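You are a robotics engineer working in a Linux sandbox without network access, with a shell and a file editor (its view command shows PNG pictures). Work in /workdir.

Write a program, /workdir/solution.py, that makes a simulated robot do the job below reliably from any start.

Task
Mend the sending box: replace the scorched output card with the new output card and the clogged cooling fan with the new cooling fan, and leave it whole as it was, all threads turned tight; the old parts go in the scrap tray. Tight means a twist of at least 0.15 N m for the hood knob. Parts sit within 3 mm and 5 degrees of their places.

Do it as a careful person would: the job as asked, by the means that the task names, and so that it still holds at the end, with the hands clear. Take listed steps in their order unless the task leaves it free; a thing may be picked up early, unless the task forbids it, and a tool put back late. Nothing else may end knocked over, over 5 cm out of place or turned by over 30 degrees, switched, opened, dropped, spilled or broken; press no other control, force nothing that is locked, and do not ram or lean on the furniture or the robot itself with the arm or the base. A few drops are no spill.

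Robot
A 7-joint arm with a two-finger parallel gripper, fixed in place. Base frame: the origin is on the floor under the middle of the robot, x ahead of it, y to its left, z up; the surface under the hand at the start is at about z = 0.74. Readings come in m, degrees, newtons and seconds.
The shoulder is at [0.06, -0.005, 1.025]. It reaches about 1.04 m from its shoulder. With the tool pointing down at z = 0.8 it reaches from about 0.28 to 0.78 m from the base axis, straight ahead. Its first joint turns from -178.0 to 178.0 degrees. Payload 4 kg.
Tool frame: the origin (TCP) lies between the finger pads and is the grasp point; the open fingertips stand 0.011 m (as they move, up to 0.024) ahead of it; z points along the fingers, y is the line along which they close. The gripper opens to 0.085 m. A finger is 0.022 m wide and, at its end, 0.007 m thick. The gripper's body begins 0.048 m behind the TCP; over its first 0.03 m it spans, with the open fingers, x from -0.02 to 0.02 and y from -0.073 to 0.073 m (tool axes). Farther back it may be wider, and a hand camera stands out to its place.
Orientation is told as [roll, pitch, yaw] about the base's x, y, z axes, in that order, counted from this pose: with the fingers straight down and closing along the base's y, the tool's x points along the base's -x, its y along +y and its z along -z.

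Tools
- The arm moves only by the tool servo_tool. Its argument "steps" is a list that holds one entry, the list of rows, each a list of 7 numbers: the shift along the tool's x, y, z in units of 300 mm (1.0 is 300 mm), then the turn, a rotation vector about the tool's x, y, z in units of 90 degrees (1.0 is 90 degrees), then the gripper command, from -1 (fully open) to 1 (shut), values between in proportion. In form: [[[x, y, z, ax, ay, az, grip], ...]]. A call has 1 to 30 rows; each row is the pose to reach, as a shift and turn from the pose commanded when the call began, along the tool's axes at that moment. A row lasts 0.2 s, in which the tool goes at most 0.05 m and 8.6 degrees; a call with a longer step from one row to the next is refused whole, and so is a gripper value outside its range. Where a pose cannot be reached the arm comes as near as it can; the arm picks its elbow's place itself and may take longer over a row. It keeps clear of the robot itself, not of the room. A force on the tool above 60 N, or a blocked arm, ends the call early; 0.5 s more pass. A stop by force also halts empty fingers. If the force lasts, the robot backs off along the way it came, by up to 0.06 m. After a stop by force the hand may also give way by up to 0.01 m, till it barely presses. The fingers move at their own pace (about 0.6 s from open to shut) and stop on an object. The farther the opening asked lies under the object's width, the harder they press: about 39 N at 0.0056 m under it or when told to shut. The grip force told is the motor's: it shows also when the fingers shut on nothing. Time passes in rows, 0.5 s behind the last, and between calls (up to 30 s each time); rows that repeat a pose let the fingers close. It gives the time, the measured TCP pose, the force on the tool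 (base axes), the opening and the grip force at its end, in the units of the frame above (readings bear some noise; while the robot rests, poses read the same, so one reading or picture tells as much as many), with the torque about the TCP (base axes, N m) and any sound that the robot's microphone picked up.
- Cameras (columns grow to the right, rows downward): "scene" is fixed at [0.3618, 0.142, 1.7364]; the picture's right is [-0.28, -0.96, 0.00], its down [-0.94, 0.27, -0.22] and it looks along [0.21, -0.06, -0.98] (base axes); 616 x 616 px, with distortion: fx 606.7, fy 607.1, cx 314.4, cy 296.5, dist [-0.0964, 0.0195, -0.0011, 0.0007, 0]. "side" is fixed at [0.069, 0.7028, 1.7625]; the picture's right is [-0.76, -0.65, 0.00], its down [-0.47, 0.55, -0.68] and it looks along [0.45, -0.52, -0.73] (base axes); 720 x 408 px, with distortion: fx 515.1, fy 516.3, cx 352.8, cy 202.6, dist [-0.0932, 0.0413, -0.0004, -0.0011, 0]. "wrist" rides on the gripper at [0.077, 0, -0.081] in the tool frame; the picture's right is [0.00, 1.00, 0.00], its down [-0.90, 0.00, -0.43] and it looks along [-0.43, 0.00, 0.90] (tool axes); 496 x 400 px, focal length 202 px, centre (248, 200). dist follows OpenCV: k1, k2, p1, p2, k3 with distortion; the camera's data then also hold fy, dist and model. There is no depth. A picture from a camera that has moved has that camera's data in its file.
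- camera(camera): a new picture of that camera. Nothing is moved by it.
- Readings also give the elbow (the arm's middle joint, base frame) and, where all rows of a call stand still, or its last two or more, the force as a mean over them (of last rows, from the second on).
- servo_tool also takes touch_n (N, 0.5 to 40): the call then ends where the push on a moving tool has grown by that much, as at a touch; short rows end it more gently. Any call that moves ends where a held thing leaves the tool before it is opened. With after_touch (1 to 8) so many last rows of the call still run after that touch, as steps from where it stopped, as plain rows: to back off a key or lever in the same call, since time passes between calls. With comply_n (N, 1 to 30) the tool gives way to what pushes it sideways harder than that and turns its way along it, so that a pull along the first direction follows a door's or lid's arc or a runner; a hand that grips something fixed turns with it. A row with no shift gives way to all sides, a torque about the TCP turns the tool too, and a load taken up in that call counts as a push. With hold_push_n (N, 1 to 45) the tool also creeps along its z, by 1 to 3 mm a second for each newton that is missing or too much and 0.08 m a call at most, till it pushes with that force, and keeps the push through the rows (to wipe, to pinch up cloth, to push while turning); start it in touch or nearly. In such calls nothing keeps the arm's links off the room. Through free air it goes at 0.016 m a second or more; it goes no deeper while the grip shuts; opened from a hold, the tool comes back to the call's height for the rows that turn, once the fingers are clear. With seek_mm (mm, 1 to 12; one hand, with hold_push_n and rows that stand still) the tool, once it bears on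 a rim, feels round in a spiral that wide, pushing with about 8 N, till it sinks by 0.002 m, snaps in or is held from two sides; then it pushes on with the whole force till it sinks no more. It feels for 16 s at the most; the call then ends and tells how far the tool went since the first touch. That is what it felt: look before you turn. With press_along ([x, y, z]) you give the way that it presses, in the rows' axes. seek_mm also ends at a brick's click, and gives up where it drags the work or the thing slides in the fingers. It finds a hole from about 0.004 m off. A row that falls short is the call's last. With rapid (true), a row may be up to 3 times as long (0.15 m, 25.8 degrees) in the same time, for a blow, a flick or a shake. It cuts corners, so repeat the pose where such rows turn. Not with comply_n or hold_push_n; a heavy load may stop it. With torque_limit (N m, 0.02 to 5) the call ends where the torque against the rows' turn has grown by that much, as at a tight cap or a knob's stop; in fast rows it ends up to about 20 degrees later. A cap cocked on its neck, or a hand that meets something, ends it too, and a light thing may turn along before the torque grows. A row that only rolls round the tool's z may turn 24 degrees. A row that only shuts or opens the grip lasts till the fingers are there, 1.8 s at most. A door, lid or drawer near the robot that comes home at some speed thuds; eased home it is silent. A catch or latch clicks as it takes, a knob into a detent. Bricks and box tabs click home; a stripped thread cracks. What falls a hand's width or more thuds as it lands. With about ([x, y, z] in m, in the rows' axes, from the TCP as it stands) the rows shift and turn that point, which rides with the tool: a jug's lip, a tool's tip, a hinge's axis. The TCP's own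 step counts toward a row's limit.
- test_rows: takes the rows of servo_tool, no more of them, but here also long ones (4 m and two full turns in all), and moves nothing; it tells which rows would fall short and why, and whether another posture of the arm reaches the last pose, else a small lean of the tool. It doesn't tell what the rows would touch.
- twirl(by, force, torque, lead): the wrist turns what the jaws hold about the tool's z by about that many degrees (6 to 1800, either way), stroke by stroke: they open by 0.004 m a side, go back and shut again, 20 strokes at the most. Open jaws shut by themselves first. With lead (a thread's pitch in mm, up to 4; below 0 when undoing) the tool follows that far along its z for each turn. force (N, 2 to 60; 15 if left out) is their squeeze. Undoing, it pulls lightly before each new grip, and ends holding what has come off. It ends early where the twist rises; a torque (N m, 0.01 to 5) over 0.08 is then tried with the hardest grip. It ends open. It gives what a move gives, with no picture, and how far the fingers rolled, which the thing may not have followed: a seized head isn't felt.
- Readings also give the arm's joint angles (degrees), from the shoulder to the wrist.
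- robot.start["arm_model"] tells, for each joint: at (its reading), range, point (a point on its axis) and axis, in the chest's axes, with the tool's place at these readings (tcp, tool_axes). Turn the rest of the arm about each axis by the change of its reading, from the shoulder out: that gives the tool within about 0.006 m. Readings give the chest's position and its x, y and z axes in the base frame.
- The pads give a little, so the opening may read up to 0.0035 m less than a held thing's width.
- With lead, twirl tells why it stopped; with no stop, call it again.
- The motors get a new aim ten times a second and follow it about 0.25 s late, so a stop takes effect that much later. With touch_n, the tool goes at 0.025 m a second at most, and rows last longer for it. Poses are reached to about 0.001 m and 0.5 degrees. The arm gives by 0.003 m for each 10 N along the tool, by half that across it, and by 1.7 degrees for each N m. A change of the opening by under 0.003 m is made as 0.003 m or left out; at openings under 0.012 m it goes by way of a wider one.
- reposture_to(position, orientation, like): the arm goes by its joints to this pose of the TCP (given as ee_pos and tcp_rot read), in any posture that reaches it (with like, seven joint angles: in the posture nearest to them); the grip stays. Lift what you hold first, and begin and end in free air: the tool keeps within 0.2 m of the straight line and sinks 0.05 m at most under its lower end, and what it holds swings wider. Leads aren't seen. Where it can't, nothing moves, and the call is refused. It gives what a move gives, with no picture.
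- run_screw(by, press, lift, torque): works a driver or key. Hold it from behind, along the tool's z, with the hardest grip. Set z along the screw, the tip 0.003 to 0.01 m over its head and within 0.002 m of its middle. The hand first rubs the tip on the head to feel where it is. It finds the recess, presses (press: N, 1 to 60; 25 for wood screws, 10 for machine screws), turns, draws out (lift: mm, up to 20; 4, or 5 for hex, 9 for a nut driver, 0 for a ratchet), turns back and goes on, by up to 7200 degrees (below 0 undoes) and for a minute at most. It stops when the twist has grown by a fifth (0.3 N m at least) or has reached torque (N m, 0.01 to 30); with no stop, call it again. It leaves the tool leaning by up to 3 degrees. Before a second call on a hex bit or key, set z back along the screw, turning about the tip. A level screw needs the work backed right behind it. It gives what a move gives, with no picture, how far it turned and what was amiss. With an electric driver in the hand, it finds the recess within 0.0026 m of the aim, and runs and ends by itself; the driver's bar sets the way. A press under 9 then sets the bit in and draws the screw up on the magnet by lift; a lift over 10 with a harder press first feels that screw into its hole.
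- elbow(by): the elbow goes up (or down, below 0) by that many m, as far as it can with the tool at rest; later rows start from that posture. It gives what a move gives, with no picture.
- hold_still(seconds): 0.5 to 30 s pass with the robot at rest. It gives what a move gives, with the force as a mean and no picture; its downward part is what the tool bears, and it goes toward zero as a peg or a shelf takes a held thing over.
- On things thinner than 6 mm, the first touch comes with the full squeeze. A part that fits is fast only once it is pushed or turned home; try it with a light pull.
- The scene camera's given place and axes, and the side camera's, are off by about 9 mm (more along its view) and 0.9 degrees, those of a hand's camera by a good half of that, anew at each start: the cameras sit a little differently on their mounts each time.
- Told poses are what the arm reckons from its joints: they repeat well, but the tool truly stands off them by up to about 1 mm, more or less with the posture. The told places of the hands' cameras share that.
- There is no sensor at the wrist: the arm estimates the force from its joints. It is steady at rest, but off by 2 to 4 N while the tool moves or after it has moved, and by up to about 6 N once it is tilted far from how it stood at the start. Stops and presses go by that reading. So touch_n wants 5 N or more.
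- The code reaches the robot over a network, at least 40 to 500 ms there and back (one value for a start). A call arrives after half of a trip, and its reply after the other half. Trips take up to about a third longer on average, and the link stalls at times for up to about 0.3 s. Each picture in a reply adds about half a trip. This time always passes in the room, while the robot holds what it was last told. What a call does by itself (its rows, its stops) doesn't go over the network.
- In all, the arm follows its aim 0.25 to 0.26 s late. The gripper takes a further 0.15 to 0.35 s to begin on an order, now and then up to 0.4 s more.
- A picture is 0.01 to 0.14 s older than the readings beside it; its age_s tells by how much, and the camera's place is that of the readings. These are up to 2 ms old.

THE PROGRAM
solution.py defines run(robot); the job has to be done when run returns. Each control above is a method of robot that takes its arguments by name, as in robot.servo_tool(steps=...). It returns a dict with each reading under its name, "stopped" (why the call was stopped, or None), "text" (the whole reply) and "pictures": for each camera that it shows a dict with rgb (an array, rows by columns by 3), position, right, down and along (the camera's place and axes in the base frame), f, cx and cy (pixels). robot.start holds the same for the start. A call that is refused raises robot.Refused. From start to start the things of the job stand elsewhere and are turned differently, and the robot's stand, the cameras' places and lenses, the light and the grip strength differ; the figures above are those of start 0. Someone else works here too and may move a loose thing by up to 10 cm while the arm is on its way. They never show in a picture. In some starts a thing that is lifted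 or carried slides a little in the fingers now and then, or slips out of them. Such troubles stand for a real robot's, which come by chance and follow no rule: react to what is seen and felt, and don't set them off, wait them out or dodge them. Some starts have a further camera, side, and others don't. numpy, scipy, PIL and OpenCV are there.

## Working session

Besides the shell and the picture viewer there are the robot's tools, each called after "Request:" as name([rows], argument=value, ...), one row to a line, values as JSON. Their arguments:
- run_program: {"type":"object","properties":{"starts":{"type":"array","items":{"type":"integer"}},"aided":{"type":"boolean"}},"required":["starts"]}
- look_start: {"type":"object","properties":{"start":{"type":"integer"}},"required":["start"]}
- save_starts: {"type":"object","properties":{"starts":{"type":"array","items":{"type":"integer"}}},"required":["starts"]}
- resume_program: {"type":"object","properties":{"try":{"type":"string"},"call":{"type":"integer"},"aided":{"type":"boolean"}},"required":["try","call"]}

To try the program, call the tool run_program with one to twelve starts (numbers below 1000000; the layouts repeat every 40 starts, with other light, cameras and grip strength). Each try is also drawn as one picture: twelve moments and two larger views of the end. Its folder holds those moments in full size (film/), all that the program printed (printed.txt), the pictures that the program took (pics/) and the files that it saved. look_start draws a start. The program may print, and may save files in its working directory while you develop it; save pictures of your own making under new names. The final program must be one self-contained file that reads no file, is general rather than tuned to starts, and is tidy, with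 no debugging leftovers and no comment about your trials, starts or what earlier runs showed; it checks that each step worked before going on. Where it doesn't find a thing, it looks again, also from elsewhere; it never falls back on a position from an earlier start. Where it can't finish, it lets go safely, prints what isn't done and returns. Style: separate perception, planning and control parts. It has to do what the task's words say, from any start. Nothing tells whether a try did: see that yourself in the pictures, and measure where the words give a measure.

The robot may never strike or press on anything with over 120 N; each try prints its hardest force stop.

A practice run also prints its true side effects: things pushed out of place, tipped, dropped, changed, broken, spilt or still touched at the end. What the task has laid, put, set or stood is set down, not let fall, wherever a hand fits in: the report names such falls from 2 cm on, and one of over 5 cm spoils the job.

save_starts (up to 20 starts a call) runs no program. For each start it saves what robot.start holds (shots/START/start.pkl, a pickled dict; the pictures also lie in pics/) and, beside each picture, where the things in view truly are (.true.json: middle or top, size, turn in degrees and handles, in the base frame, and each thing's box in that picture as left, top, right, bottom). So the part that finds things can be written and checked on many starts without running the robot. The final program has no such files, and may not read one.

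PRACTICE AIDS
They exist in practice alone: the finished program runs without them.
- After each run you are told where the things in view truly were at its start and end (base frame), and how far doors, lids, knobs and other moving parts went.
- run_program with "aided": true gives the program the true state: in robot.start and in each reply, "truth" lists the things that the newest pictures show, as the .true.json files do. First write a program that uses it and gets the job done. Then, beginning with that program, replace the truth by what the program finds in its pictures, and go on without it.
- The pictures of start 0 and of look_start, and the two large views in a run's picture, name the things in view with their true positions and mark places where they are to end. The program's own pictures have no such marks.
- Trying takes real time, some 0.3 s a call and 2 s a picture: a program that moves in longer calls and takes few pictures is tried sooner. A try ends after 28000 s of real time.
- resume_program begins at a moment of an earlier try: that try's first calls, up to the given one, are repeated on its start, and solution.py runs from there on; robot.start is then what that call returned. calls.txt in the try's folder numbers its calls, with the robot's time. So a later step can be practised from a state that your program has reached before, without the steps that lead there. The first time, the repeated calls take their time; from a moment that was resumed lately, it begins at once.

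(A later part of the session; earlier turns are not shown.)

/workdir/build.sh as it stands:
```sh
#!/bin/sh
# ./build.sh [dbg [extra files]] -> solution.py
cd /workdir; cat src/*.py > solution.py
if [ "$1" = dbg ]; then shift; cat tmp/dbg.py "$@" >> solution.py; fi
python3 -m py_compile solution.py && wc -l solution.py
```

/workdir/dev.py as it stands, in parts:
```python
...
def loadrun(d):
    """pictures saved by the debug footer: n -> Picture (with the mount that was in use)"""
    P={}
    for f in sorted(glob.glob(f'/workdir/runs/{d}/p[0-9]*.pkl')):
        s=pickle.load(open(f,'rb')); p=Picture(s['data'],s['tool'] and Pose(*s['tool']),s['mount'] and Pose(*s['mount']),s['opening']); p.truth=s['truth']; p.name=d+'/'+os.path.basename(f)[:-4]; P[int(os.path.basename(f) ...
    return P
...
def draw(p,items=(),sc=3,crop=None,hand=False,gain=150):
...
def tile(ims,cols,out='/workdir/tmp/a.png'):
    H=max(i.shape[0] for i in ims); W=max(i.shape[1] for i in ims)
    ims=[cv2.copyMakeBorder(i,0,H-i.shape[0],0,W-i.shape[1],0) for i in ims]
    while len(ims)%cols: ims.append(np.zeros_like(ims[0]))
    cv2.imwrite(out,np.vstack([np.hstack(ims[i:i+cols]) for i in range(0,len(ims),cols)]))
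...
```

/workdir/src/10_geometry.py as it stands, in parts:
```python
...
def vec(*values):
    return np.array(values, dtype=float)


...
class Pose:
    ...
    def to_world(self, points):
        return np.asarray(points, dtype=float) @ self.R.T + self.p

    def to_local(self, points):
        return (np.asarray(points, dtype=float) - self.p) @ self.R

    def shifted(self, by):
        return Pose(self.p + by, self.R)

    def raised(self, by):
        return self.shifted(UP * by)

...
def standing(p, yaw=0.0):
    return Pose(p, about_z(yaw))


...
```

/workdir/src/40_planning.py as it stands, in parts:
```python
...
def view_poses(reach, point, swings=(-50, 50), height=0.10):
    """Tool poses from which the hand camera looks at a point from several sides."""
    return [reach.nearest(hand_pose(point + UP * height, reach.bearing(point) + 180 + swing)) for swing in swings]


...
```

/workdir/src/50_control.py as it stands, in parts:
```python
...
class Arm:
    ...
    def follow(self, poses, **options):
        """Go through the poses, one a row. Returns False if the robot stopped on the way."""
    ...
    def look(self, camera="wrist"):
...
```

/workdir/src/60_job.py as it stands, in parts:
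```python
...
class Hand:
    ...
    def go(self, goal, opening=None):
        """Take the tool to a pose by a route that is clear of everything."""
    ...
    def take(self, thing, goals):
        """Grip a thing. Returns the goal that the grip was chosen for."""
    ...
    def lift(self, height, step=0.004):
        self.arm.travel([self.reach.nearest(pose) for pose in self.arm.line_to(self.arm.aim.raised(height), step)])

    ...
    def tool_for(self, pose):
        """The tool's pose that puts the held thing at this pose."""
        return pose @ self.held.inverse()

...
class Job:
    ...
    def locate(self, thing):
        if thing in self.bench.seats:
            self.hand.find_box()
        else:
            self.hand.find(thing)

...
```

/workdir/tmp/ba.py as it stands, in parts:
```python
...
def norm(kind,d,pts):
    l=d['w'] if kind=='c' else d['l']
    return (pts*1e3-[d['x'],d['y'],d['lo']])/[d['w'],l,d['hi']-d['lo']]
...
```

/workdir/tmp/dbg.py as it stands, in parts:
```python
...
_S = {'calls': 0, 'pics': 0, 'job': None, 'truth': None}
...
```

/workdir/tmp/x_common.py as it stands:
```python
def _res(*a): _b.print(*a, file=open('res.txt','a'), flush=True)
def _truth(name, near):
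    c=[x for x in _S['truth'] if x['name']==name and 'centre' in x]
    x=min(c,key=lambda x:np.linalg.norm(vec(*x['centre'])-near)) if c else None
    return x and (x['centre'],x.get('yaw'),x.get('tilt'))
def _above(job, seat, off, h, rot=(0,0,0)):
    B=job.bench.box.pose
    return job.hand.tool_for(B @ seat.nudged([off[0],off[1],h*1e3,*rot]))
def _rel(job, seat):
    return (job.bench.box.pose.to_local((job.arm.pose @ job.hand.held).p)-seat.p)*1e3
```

Request:
resume_program(try="016_start5", call=117, aided=true)

```text
start 5: the program ran to its end; ended at 909 s after 188 calls; force stops 0; side effects: none; picture: runs/021_start5/film.png
truly, at the start (base frame, m): cooling fan middle [0.617, 0.221, 0.765], turned -119.0 degrees; sending box hood middle [0.675, -0.07, 0.787], turned -90.0 degrees; output card middle [0.792, 0.17, 0.766], turned -73.0 degrees; hood knob middle [0.675, -0.07, 0.835], turned -90.0 degrees; scrap tray top [0.68, -0.305, 0.744], turned -90.0 degrees; scrap tray middle [0.68, -0.305, 0.755], turned -90.0 degrees; sending box middle [0.675, -0.07, 0.788], turned -90.0 degrees; cloth middle [0.662, -0.57, 0.762], its own corners [[0.556, -0.524, 0.745], [0.606, -0.594, 0.741], [0.706, -0.657, 0.741], [0.667, -0.511, 0.742]], 23% lying open
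truly, at the end (base frame, m): cooling fan middle [0.675, -0.126, 0.776], turned -91.0 degrees; sending box hood middle [0.675, -0.07, 0.787], turned -90.0 degrees; output card middle [0.701, -0.024, 0.779], turned -90.0 degrees; output card middle [0.649, -0.024, 0.78], turned -90.0 degrees; hood knob middle [0.527, -0.131, 0.748], turned -92.0 degrees; scorched output card middle [0.721, -0.321, 0.747], turned 0.0 degrees; clogged cooling fan middle [0.641, -0.306, 0.769], turned 0.0 degrees; scrap tray top [0.68, -0.305, 0.744], turned -90.0 degrees; sending box middle [0.675, -0.07, 0.788], turned -90.0 degrees; module puller middle [0.81, -0.09, 0.772], turned 180.0 degrees; scrap tray middle [0.68, -0.305, 0.755], turned -90.0 degrees; sending box leaflet middle [0.975, -0.154, 0.873], turned -90.0 degrees; spares holder middle [0.791, 0.17, 0.751], turned -73.0 degrees
[c187] The box is mended.
```

```bash
cd /workdir && cat runs/021_start5/res.txt | cut -c1-220; grep "pose_in_hand" runs/021_start5/log.txt
```

```text
(0, 0) [ 0.02  0.33 18.05] [-0.07 -0.14  9.82] [-1.  -0.9 -0.3]
      ([0.675, -0.126, 0.797], -90.0, 30) ([0.675, -0.07, 0.788], -90.0, 0) [675.  -69.6 740. ] y-0.0 t0.0
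(1, 0) [ 1.19 -0.37 18.19] [ 1.65 -0.07 15.09] [-1.1 -1.6  1. ]
      ([0.676, -0.125, 0.797], -90.0, 30) ([0.675, -0.07, 0.788], -90.0, 0) [675.1 -69.6 740. ] y-0.1 t0.0
(2, 0) [ 2.21 -0.18 17.85] [ 2.56 -0.21 15.19] [-1.6 -1.5  1. ]
      ([0.678, -0.125, 0.797], -90.0, 30) ([0.675, -0.07, 0.788], -90.0, 0) [674.8 -69.6 740. ] y0.1 t0.0
(3, 0) [ 3.07 -0.24 17.93] [ 3.29  0.26 15.11] [-2.1 -2.   1.7]
      ([0.678, -0.125, 0.797], -90.0, 31) ([0.675, -0.07, 0.788], -90.0, 0) [674.7 -69.4 740. ] y0.2 t0.0
(-1, 0) [-0.48 -0.23 17.89] [-0.38  0.81  9.16] [-1.7 -1.4  1.4]
      ([0.675, -0.125, 0.797], -90.0, 30) ([0.675, -0.07, 0.788], -90.0, 0) [675.1 -69.6 740. ] y-0.1 t0.0
(-2, 0) [-1.72  0.19 17.89] [-0.64  0.39  9.38] [-0.5 -0.9  1.5]
      ([0.673, -0.125, 0.797], -90.0, 30) ([0.675, -0.07, 0.788], -90.0, 0) [675.1 -69.7 740. ] y-0.1 t0.0
(0, 1) [ 0.03  0.4  17.22] [0.13 1.1  8.82] [-1.1 -1.2  1.1]
      ([0.675, -0.125, 0.797], -90.0, 30) ([0.675, -0.07, 0.788], -90.0, 0) [675.  -69.6 740. ] y0.0 t0.0
(0, 2) [ 0.05  1.73 18.82] [0.05 2.73 7.92] [-1.5 -1.6  1. ]
      ([0.676, -0.123, 0.797], -90.0, 30) ([0.675, -0.07, 0.788], -90.0, 0) [675.  -69.7 740. ] y-0.0 t0.0
(0, 3) [ 0.28  2.56 18.42] [0.14 2.79 8.08] [-0.2 -2.2  0.5]
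      ([0.676, -0.122, 0.797], -90.0, 30) ([0.675, -0.07, 0.788], -90.0, 0) [675.  -69.5 740. ] y0.2 t0.0
(0, -1) [-0.48 -1.05 18.49] [-0.05 -0.32  9.66] [-1.9 -2.1  0.2]
      ([0.675, -0.126, 0.797], -90.0, 30) ([0.675, -0.07, 0.788], -90.0, 0) [675.1 -69.7 740. ] y-0.0 t0.0
(0, -2) [ 0.4  -2.16 18.49] [-0.07 -1.13 10.26] [-0.8 -2.2  0.2]
      ([0.675, -0.128, 0.797], -90.0, 30) ([0.675, -0.07, 0.788], -90.0, 0) [675.1 -69.8 740. ] y-0.1 t0.0
seek (3, 0) [ 4.39  0.08 15.32] [-0.76  3.45  7.83] [-1.5 -1.1  1.8] 7.2000000000000455 ['the tool went since the first touch: [-0.0042, 0.0032, -0.0074]', 'stopped in row 2: it sank and bears again, or is held from two 
      ([0.675, -0.122, 0.797], -90.0, 31) ([0.675, -0.07, 0.788], -90.0, 0) [675.  -69.4 740. ] y-0.0 t0.0
seek (0, 3.5) [0.04 3.4  7.06] [-0.65  3.51  7.12] [-1.   0.4  8.2] 17.600000000000023 ['the tool went since the first touch: [-0.0012, 0.0005, -0.0005]']
      ([0.674, -0.122, 0.791], -88.0, 32) ([0.675, -0.07, 0.788], -90.0, 0) [674.8 -69.7 740. ] y-0.2 t0.0
seek (-3, -3) [-4.67 -3.46 14.75] [-0.2  -0.12  9.4 ] [-0.6 -1.6  1. ] 12.399999999999977 ['the tool went since the first touch: [0.0036, 0.0034, -0.0055]', 'stopped in row 2: it sank and bears again, or is held from two
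      ([0.674, -0.126, 0.797], -88.0, 31) ([0.675, -0.07, 0.788], -90.0, 0) [674.9 -69.8 740. ] y-0.2 t0.0
(0, 0) 0 [-0.31  0.48 29.06] [-0.03  0.26  0.06] [ 0.8 -0.9  1.3]
      ([0.675, -0.069, 0.816], -90.0, 0) ([0.675, -0.07, 0.788], -90.0, 0) [675.  -70.4 740. ] y-0.1 t0.0
(0.75, 0) 0 [ 0.17  0.46 28.86] [ 0.27 -0.38 -0.04] [-1.  -0.6  0.3]
      ([0.676, -0.071, 0.815], -90.0, 0) ([0.675, -0.07, 0.788], -90.0, 0) [675.  -70.4 740. ] y-0.1 t0.0
(-0.75, 0) 0 [-1.03 -0.05 29.76] [-0.03  0.06  0.06] [-1.3 -1.3  1. ]
      ([0.674, -0.069, 0.816], -90.0, 0) ([0.675, -0.07, 0.788], -90.0, 0) [675.  -70.4 740. ] y-0.1 t0.0
(0, 0.75) 0 [ 0.37  0.86 28.46] [ 0.19  0.56 -0.24] [-1.  -0.6 -0.3]
      ([0.675, -0.069, 0.816], -90.0, 0) ([0.675, -0.07, 0.788], -90.0, 0) [675.  -70.4 740. ] y-0.1 t0.0
(0, -0.75) 0 [ 0.5  -1.1  28.86] [ 0.09 -0.31 -0.14] [-0.4  0.1  0.3]
      ([0.675, -0.07, 0.816], -90.0, 0) ([0.675, -0.07, 0.788], -90.0, 0) [675.  -70.4 740. ] y-0.1 t0.0
(1.5, 0) 0 [ 0.98 -0.17 28.16] [ 1.15 -0.27 23.66] [-0.7 -0.9 -0.4]
      ([0.676, -0.07, 0.816], -90.0, 0) ([0.675, -0.07, 0.788], -90.0, 0) [675.  -70.4 740. ] y-0.1 t0.0
(-1.5, 0) 0 [-1.09  0.58 28.86] [-0.31  0.25 -0.14] [-0.1  1.   5.5]
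      ([0.674, -0.07, 0.813], -90.0, 0) ([0.675, -0.07, 0.788], -90.0, 0) [675.  -70.4 740. ] y-0.1 t0.0
(0, 1.5) 0 [-0.17  1.71 28.36] [ 0.43  0.62 -0.24] [-2.2 -3.2  5.3]
      ([0.675, -0.069, 0.813], -90.0, 0) ([0.675, -0.07, 0.788], -90.0, 0) [675.  -70.4 740. ] y-0.1 t0.0
(0, -1.5) 0 [ 0.7  -1.71 29.56] [ 0.23 -0.55 -0.24] [-0.4  0.4 -1.1]
      ([0.675, -0.071, 0.816], -90.0, 0) ([0.675, -0.07, 0.788], -90.0, 0) [675.  -70.4 740. ] y-0.1 t0.0
(0, 0) 1 [ 0.03  0.26 29.26] [-0.07  0.06 -0.64] [ 0.2  0.2 -0.7]
      ([0.675, -0.07, 0.817], -89.0, 0) ([0.675, -0.07, 0.788], -90.0, 0) [675.  -70.4 740. ] y-0.1 t0.0
(0, 0) -1 [-0.13 -0.15 28.66] [-0.23 -0.05 -0.34] [ 0.2 -1.3  1.2]
      ([0.675, -0.069, 0.816], -91.0, 0) ([0.675, -0.07, 0.788], -90.0, 0) [675.  -70.4 740. ] y-0.1 t0.0
(0, 0) 2 [-0.54 -0.44 29.46] [ 0.41 -0.06  5.46] [-0.3  0.  -0.5]
      ([0.675, -0.07, 0.816], -88.0, 0) ([0.675, -0.07, 0.788], -90.0, 0) [675.  -70.4 740. ] y-0.1 t0.0
seek (2.5, 0) [ 0.65 -0.27 22.96] [ 0.53  0.32 -0.64] [ 0.6 -0.9 -1.2] 4.599999999999909 ['the tool went since the first touch: [-0.0011, 0.0, -0.0239]', 'stopped in row 2: it sank and bears again, or is held from two si
      ([0.676, -0.07, 0.816], -90.0, 0) ([0.675, -0.07, 0.788], -90.0, 0) [675.  -70.4 740. ] y-0.1 t0.0
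seek (-2, -3) [-0.48 -0.66 22.66] [-0.56 -0.12 -0.74] [ 1.   0.  -0.5] 8.899999999999977 ['the tool went since the first touch: [0.0007, 0.0002, -0.0008]', 'stopped in row 2: it sank and bears again, or is held from two 
      ([0.675, -0.07, 0.816], -90.0, 0) ([0.675, -0.07, 0.788], -90.0, 0) [675.  -70.4 740. ] y-0.1 t0.0
    pose_in_hand NEW_FAN [-5.7 -0.1 25.5] moved [-5.43 -0.07  1.98] rot [-0.21 30.26  0.11] supp 0.79 n 42 spread [1.11 0.8  5.5 ] 0.1s
    pose_in_hand NEW_FAN [-1.  -0.2 23.7] moved [ 4.74 -0.14 -1.76] rot [ -0.06 -30.18   0.1 ] supp 0.98 n 64 spread [0.4  0.5  0.43] 0.2s
    pose_in_hand NEW_FAN [-9.3 -0.2 28.9] moved [-8.29  0.    5.13] rot [ -0.03 -37.42   0.08] supp 1.00 n 24 spread [2.45 2.59 4.58] 0.4s
    pose_in_hand HOOD [-0.4 -0.3 92.8] moved [ 0.05 -0.29  0.11] rot [-0.04 -0.15  0.04] supp 1.00 n 292 spread [0.05 0.04 0.04] 0.1s
```

```bash
cd /workdir && grep -n "PIC" runs/021_start5/log.txt | sed -n '3,5p;18,22p'; grep -h "pose_in_hand NEW_FAN" runs/016*/log.txt; grep "PIC.*fit_fan>line" runs/016*/log.txt; cat > tmp/t.py <<'E'
exec(open('dev.py').read())
ims=[]
for d,ns in (('021_start5',(4,19,20)),('016_start5',(36,37)),('016_start2',(36,))):
    P=loadrun(d)
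    for n in ns: ims.append(draw(P[n],sc=3,crop=(148,120,348,310),gain=200))
tile(ims,3)
E
python3 tmp/t.py
```

```text
8:c6 PIC 3 _job_work>_HOOK>fetch>take>reach_for>confirm
17:c13 PIC 4 _job_work>_HOOK
24:c18 PIC 5 _job_work>_HOOK>up
105:c86 PIC 18 _job_work>_HOOK>up
108:c88 PIC 19 _job_work>_HOOK>fit_fan>line_up
112:c90 PIC 20 _job_work>_HOOK>fit_fan>line_up
120:c96 PIC 21 _job_work>_HOOK>find_box>look_from
122:c98 PIC 22 _job_work>_HOOK>find_box>look_from
    pose_in_hand NEW_FAN [-5.7  0.  21.8] moved [0.47 0.   0.23] rot [-0.08 -0.58  0.08] supp 1.00 n 29 spread [0.73 0.62 1.25] 0.0s
    pose_in_hand NEW_FAN [-5.7  0.  21.8] moved [0. 0. 0.] rot [0. 0. 0.] supp 0.00 n 0 spread [1.  0.7 1.5] 0.1s
    pose_in_hand NEW_FAN [-5.5 -0.  24.6] moved [-5.21 -0.04  2.12] rot [-0.08 30.    0.04] supp 0.85 n 40 spread [1.06 0.76 5.54] 0.1s
    pose_in_hand NEW_FAN [-0.8 -0.2 20.5] moved [ 4.73 -0.15 -4.11] rot [  0.03 -30.18   0.  ] supp 0.93 n 42 spread [0.64 1.2  2.27] 0.1s
runs/016_start2/log.txt:c132 PIC 36 fit_fan>line_up
runs/016_start2/log.txt:c134 PIC 37 fit_fan>line_up
runs/016_start5/log.txt:c130 PIC 36 fit_fan>line_up
runs/016_start5/log.txt:c132 PIC 37 fit_fan>line_up
```

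View /workdir/tmp/a.png

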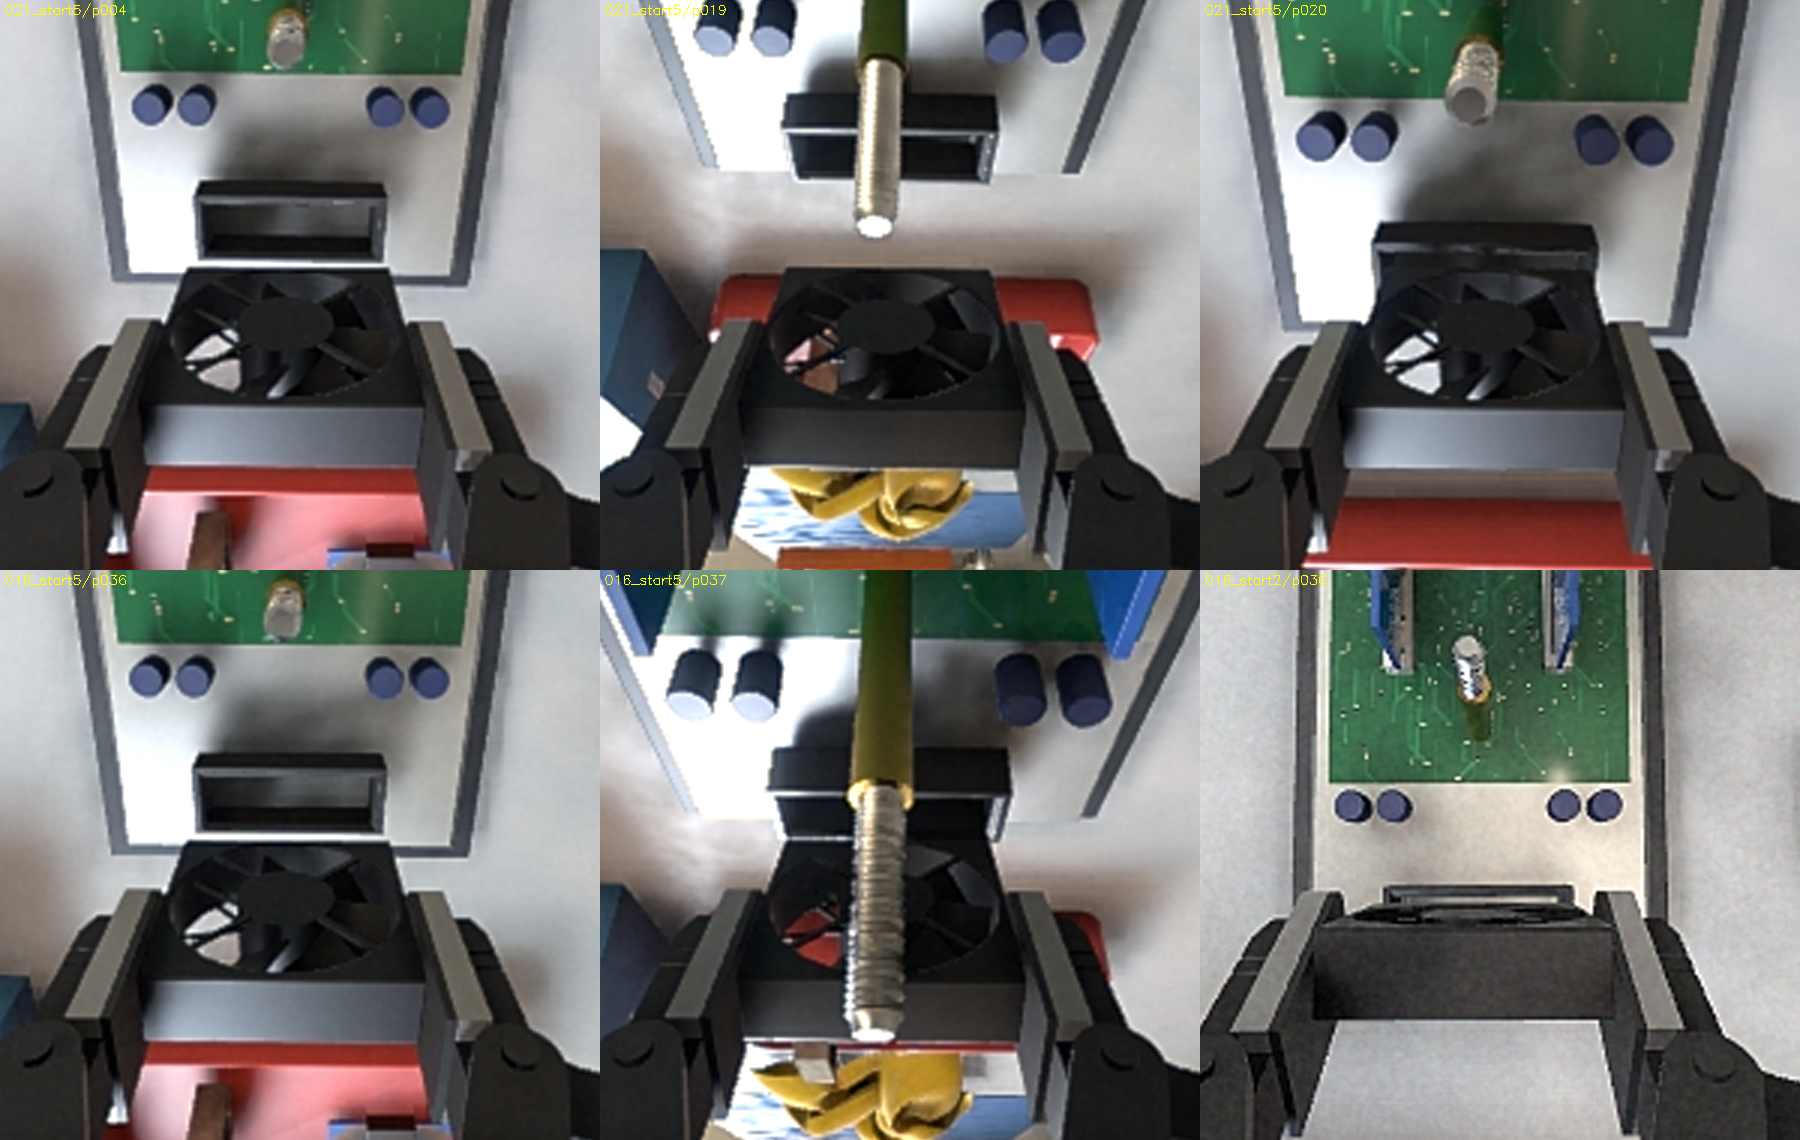

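```bash
cd /workdir
cat > tmp/x_drop.py <<'E'
def _HOOK(job):
    hand,arm,bench=job.hand,job.arm,job.bench
    for thing,at in zip((bench.old_card,bench.old_fan,bench.new_card,bench.new_fan),_AT):
        try:
            job.locate(thing)
            hand.take(thing,[(0,thing.pose.raised(0.0))]); hand.lift(0.025,0.003)
            p=bench.box.pose.to_world((at[0],at[1],0.105))
            hand.go(hand.tool_for(standing(p,at[2])).raised(0.0))
            arm.holding=None; arm.opening=0.085; arm.follow([arm.aim.shifted(vec(0,-0.004*i,0)) for i in range(1,4)]); hand.thing=None
        except Trouble as t: _res(thing.name,t); hand.thing=None; arm.holding=None; continue
        p[2]=0.76
        for pose in view_poses(job.reach,p,(-110,-35,35,110),0.15):
            hand.go(pose,0.085); arm.look()
        _res(thing.name,_S['pics']-3,[ (x['name'],bench.box.pose.to_local(x['centre']).round(3),x.get('yaw'),x.get('tilt')) for x in _S['truth'] if 'centre' in x and np.linalg.norm(x['centre']-p)<0.09 and ('card' in x['name'] or 'fan' in x['name'])])
E
echo "_RESUME='/workdir/runs/016_start5/state_c55.pkl'; _AT=[(-0.03,-0.01,20),(-0.11,0.03,60),(0.0,0.075,30),(0.03,-0.03,40)]" > tmp/x_at.py; ./build.sh dbg tmp/x_common.py tmp/x_drop.py tmp/x_at.py
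```

```text
1694 solution.py
```

Request:
resume_program(try="016_start5", call=55, aided=true)

```text
start 5: the program ran to its end; ended at 569 s after 90 calls; force stops 0; side effects: sender fan worn was dropped, not set down; sender card worn was dropped, not set down; picture: runs/022_start5/film.png
truly, at the start (base frame, m): cooling fan middle [0.617, 0.221, 0.765], turned -119.0 degrees; sending box hood middle [0.675, -0.07, 0.787], turned -90.0 degrees; output card middle [0.792, 0.17, 0.766], turned -73.0 degrees; hood knob middle [0.675, -0.07, 0.835], turned -90.0 degrees; scrap tray top [0.68, -0.305, 0.744], turned -90.0 degrees; scrap tray middle [0.68, -0.305, 0.755], turned -90.0 degrees; sending box middle [0.675, -0.07, 0.788], turned -90.0 degrees; cloth middle [0.662, -0.57, 0.762], its own corners [[0.556, -0.524, 0.745], [0.606, -0.594, 0.741], [0.706, -0.657, 0.741], [0.667, -0.511, 0.742]], 23% lying open
truly, at the end (base frame, m): cooling fan middle [0.772, -0.012, 0.751], turned 146.0 degrees; sending box hood middle [0.508, -0.314, 0.78], turned -90.0 degrees; output card middle [0.7, -0.024, 0.779], turned -89.0 degrees; output card middle [0.688, -0.061, 0.781], turned 51.0 degrees; hood knob middle [0.527, -0.131, 0.748], turned -92.0 degrees; scorched output card middle [0.551, 0.029, 0.743], turned -165.0 degrees; clogged cooling fan middle [0.569, -0.104, 0.747], turned -31.0 degrees; scrap tray top [0.68, -0.305, 0.744], turned -90.0 degrees; module puller middle [0.81, -0.09, 0.772], turned 180.0 degrees; sending box middle [0.674, -0.07, 0.788], turned -89.0 degrees; sending box leaflet middle [0.975, -0.154, 0.873], turned -90.0 degrees; scrap tray middle [0.68, -0.305, 0.755], turned -90.0 degrees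; spares holder middle [0.791, 0.17, 0.751], turned -73.0 degrees
[c89] The box is mended.
```

```bash
cd /workdir && cat runs/022_start5/res.txt; echo "_RESUME='/workdir/runs/016_start2/state_c55.pkl'; _AT=[(-0.11,-0.0,20),(0.02,-0.02,60),(-0.11,0.12,30),(0.0,-0.17,40)]" > tmp/x_at.py; ./build.sh dbg tmp/x_common.py tmp/x_drop.py tmp/x_at.py
```

```text
scorched card 4 [('output card', array([0.03, 0.05, 0.04]), -89.0, 0), ('clogged cooling fan', array([-0.  , -0.06,  0.04]), -89.0, 0)]
clogged fan 11 [('scorched output card', array([-0.12,  0.1 ,  0.  ]), -165.0, 84), ('clogged cooling fan', array([-0.11, -0.03,  0.01]), -31.0, 90)]
new card 18 [('output card', array([0.03, 0.05, 0.04]), -89.0, 0), ('output card', array([0.01, 0.01, 0.04]), 51.0, 90)]
new fan 25 [('output card', array([0.03, 0.05, 0.04]), -89.0, 0), ('output card', array([0.01, 0.01, 0.04]), 51.0, 90)]
1694 solution.py
```

Request:
resume_program(try="016_start2", call=55, aided=true)

```text
start 2: the program ran to its end; ended at 483 s after 88 calls; force stops 0; side effects: sender card worn was dropped, not set down; picture: runs/023_start2/film.png
truly, at the start (base frame, m): cooling fan middle [0.756, 0.237, 0.765], turned 122.0 degrees; sending box hood middle [0.675, -0.02, 0.787], turned -90.0 degrees; output card middle [0.754, 0.141, 0.766], turned -126.0 degrees; hood knob middle [0.675, -0.02, 0.835], turned -90.0 degrees; scrap tray top [0.68, -0.255, 0.744], turned -90.0 degrees; sending box middle [0.675, -0.02, 0.788], turned -90.0 degrees; spares holder middle [0.754, 0.141, 0.751], turned -126.0 degrees
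truly, at the end (base frame, m): cooling fan middle [0.694, -0.283, 0.751], turned -73.0 degrees; sending box hood middle [0.509, -0.263, 0.78], turned -90.0 degrees; output card middle [0.7, 0.026, 0.779], turned -90.0 degrees; output card middle [0.543, 0.083, 0.743], turned 120.0 degrees; hood knob middle [0.525, -0.082, 0.748], turned -93.0 degrees; scorched output card middle [0.543, -0.033, 0.743], turned -68.0 degrees; clogged cooling fan middle [0.611, -0.064, 0.761], turned -175.0 degrees; scrap tray top [0.68, -0.255, 0.744], turned -90.0 degrees; scrap tray middle [0.68, -0.255, 0.755], turned -90.0 degrees; sending box middle [0.674, -0.02, 0.788], turned -90.0 degrees; module puller middle [0.81, -0.04, 0.772], turned 180.0 degrees; sending box leaflet middle [0.973, -0.062, 0.873], turned -89.0 degrees; cloth middle [0.662, -0.52, 0.762], its own corners [[0.556, -0.474, 0.745], [0.606, -0.544, 0.741], [0.706, -0.607, 0.741], [0.667, -0.461, 0.742]], 23% lying open; spares holder middle [0.755, 0.141, 0.751], turned -126.0 degrees
[c87] The box is mended.
```

```bash
cd /workdir && cat runs/023_start2/res.txt
```

```text
scorched card 4 [('scorched output card', array([-0.13, -0.01,  0.01]), -68.0, 84)]
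clogged fan 11 [('output card', array([0.03, 0.04, 0.04]), -90.0, 0), ('clogged cooling fan', array([-0.06, -0.04,  0.02]), -175.0, 127)]
new card 18 [('output card', array([-0.13,  0.1 ,  0.01]), 120.0, 84)]
new fan 25 []
```

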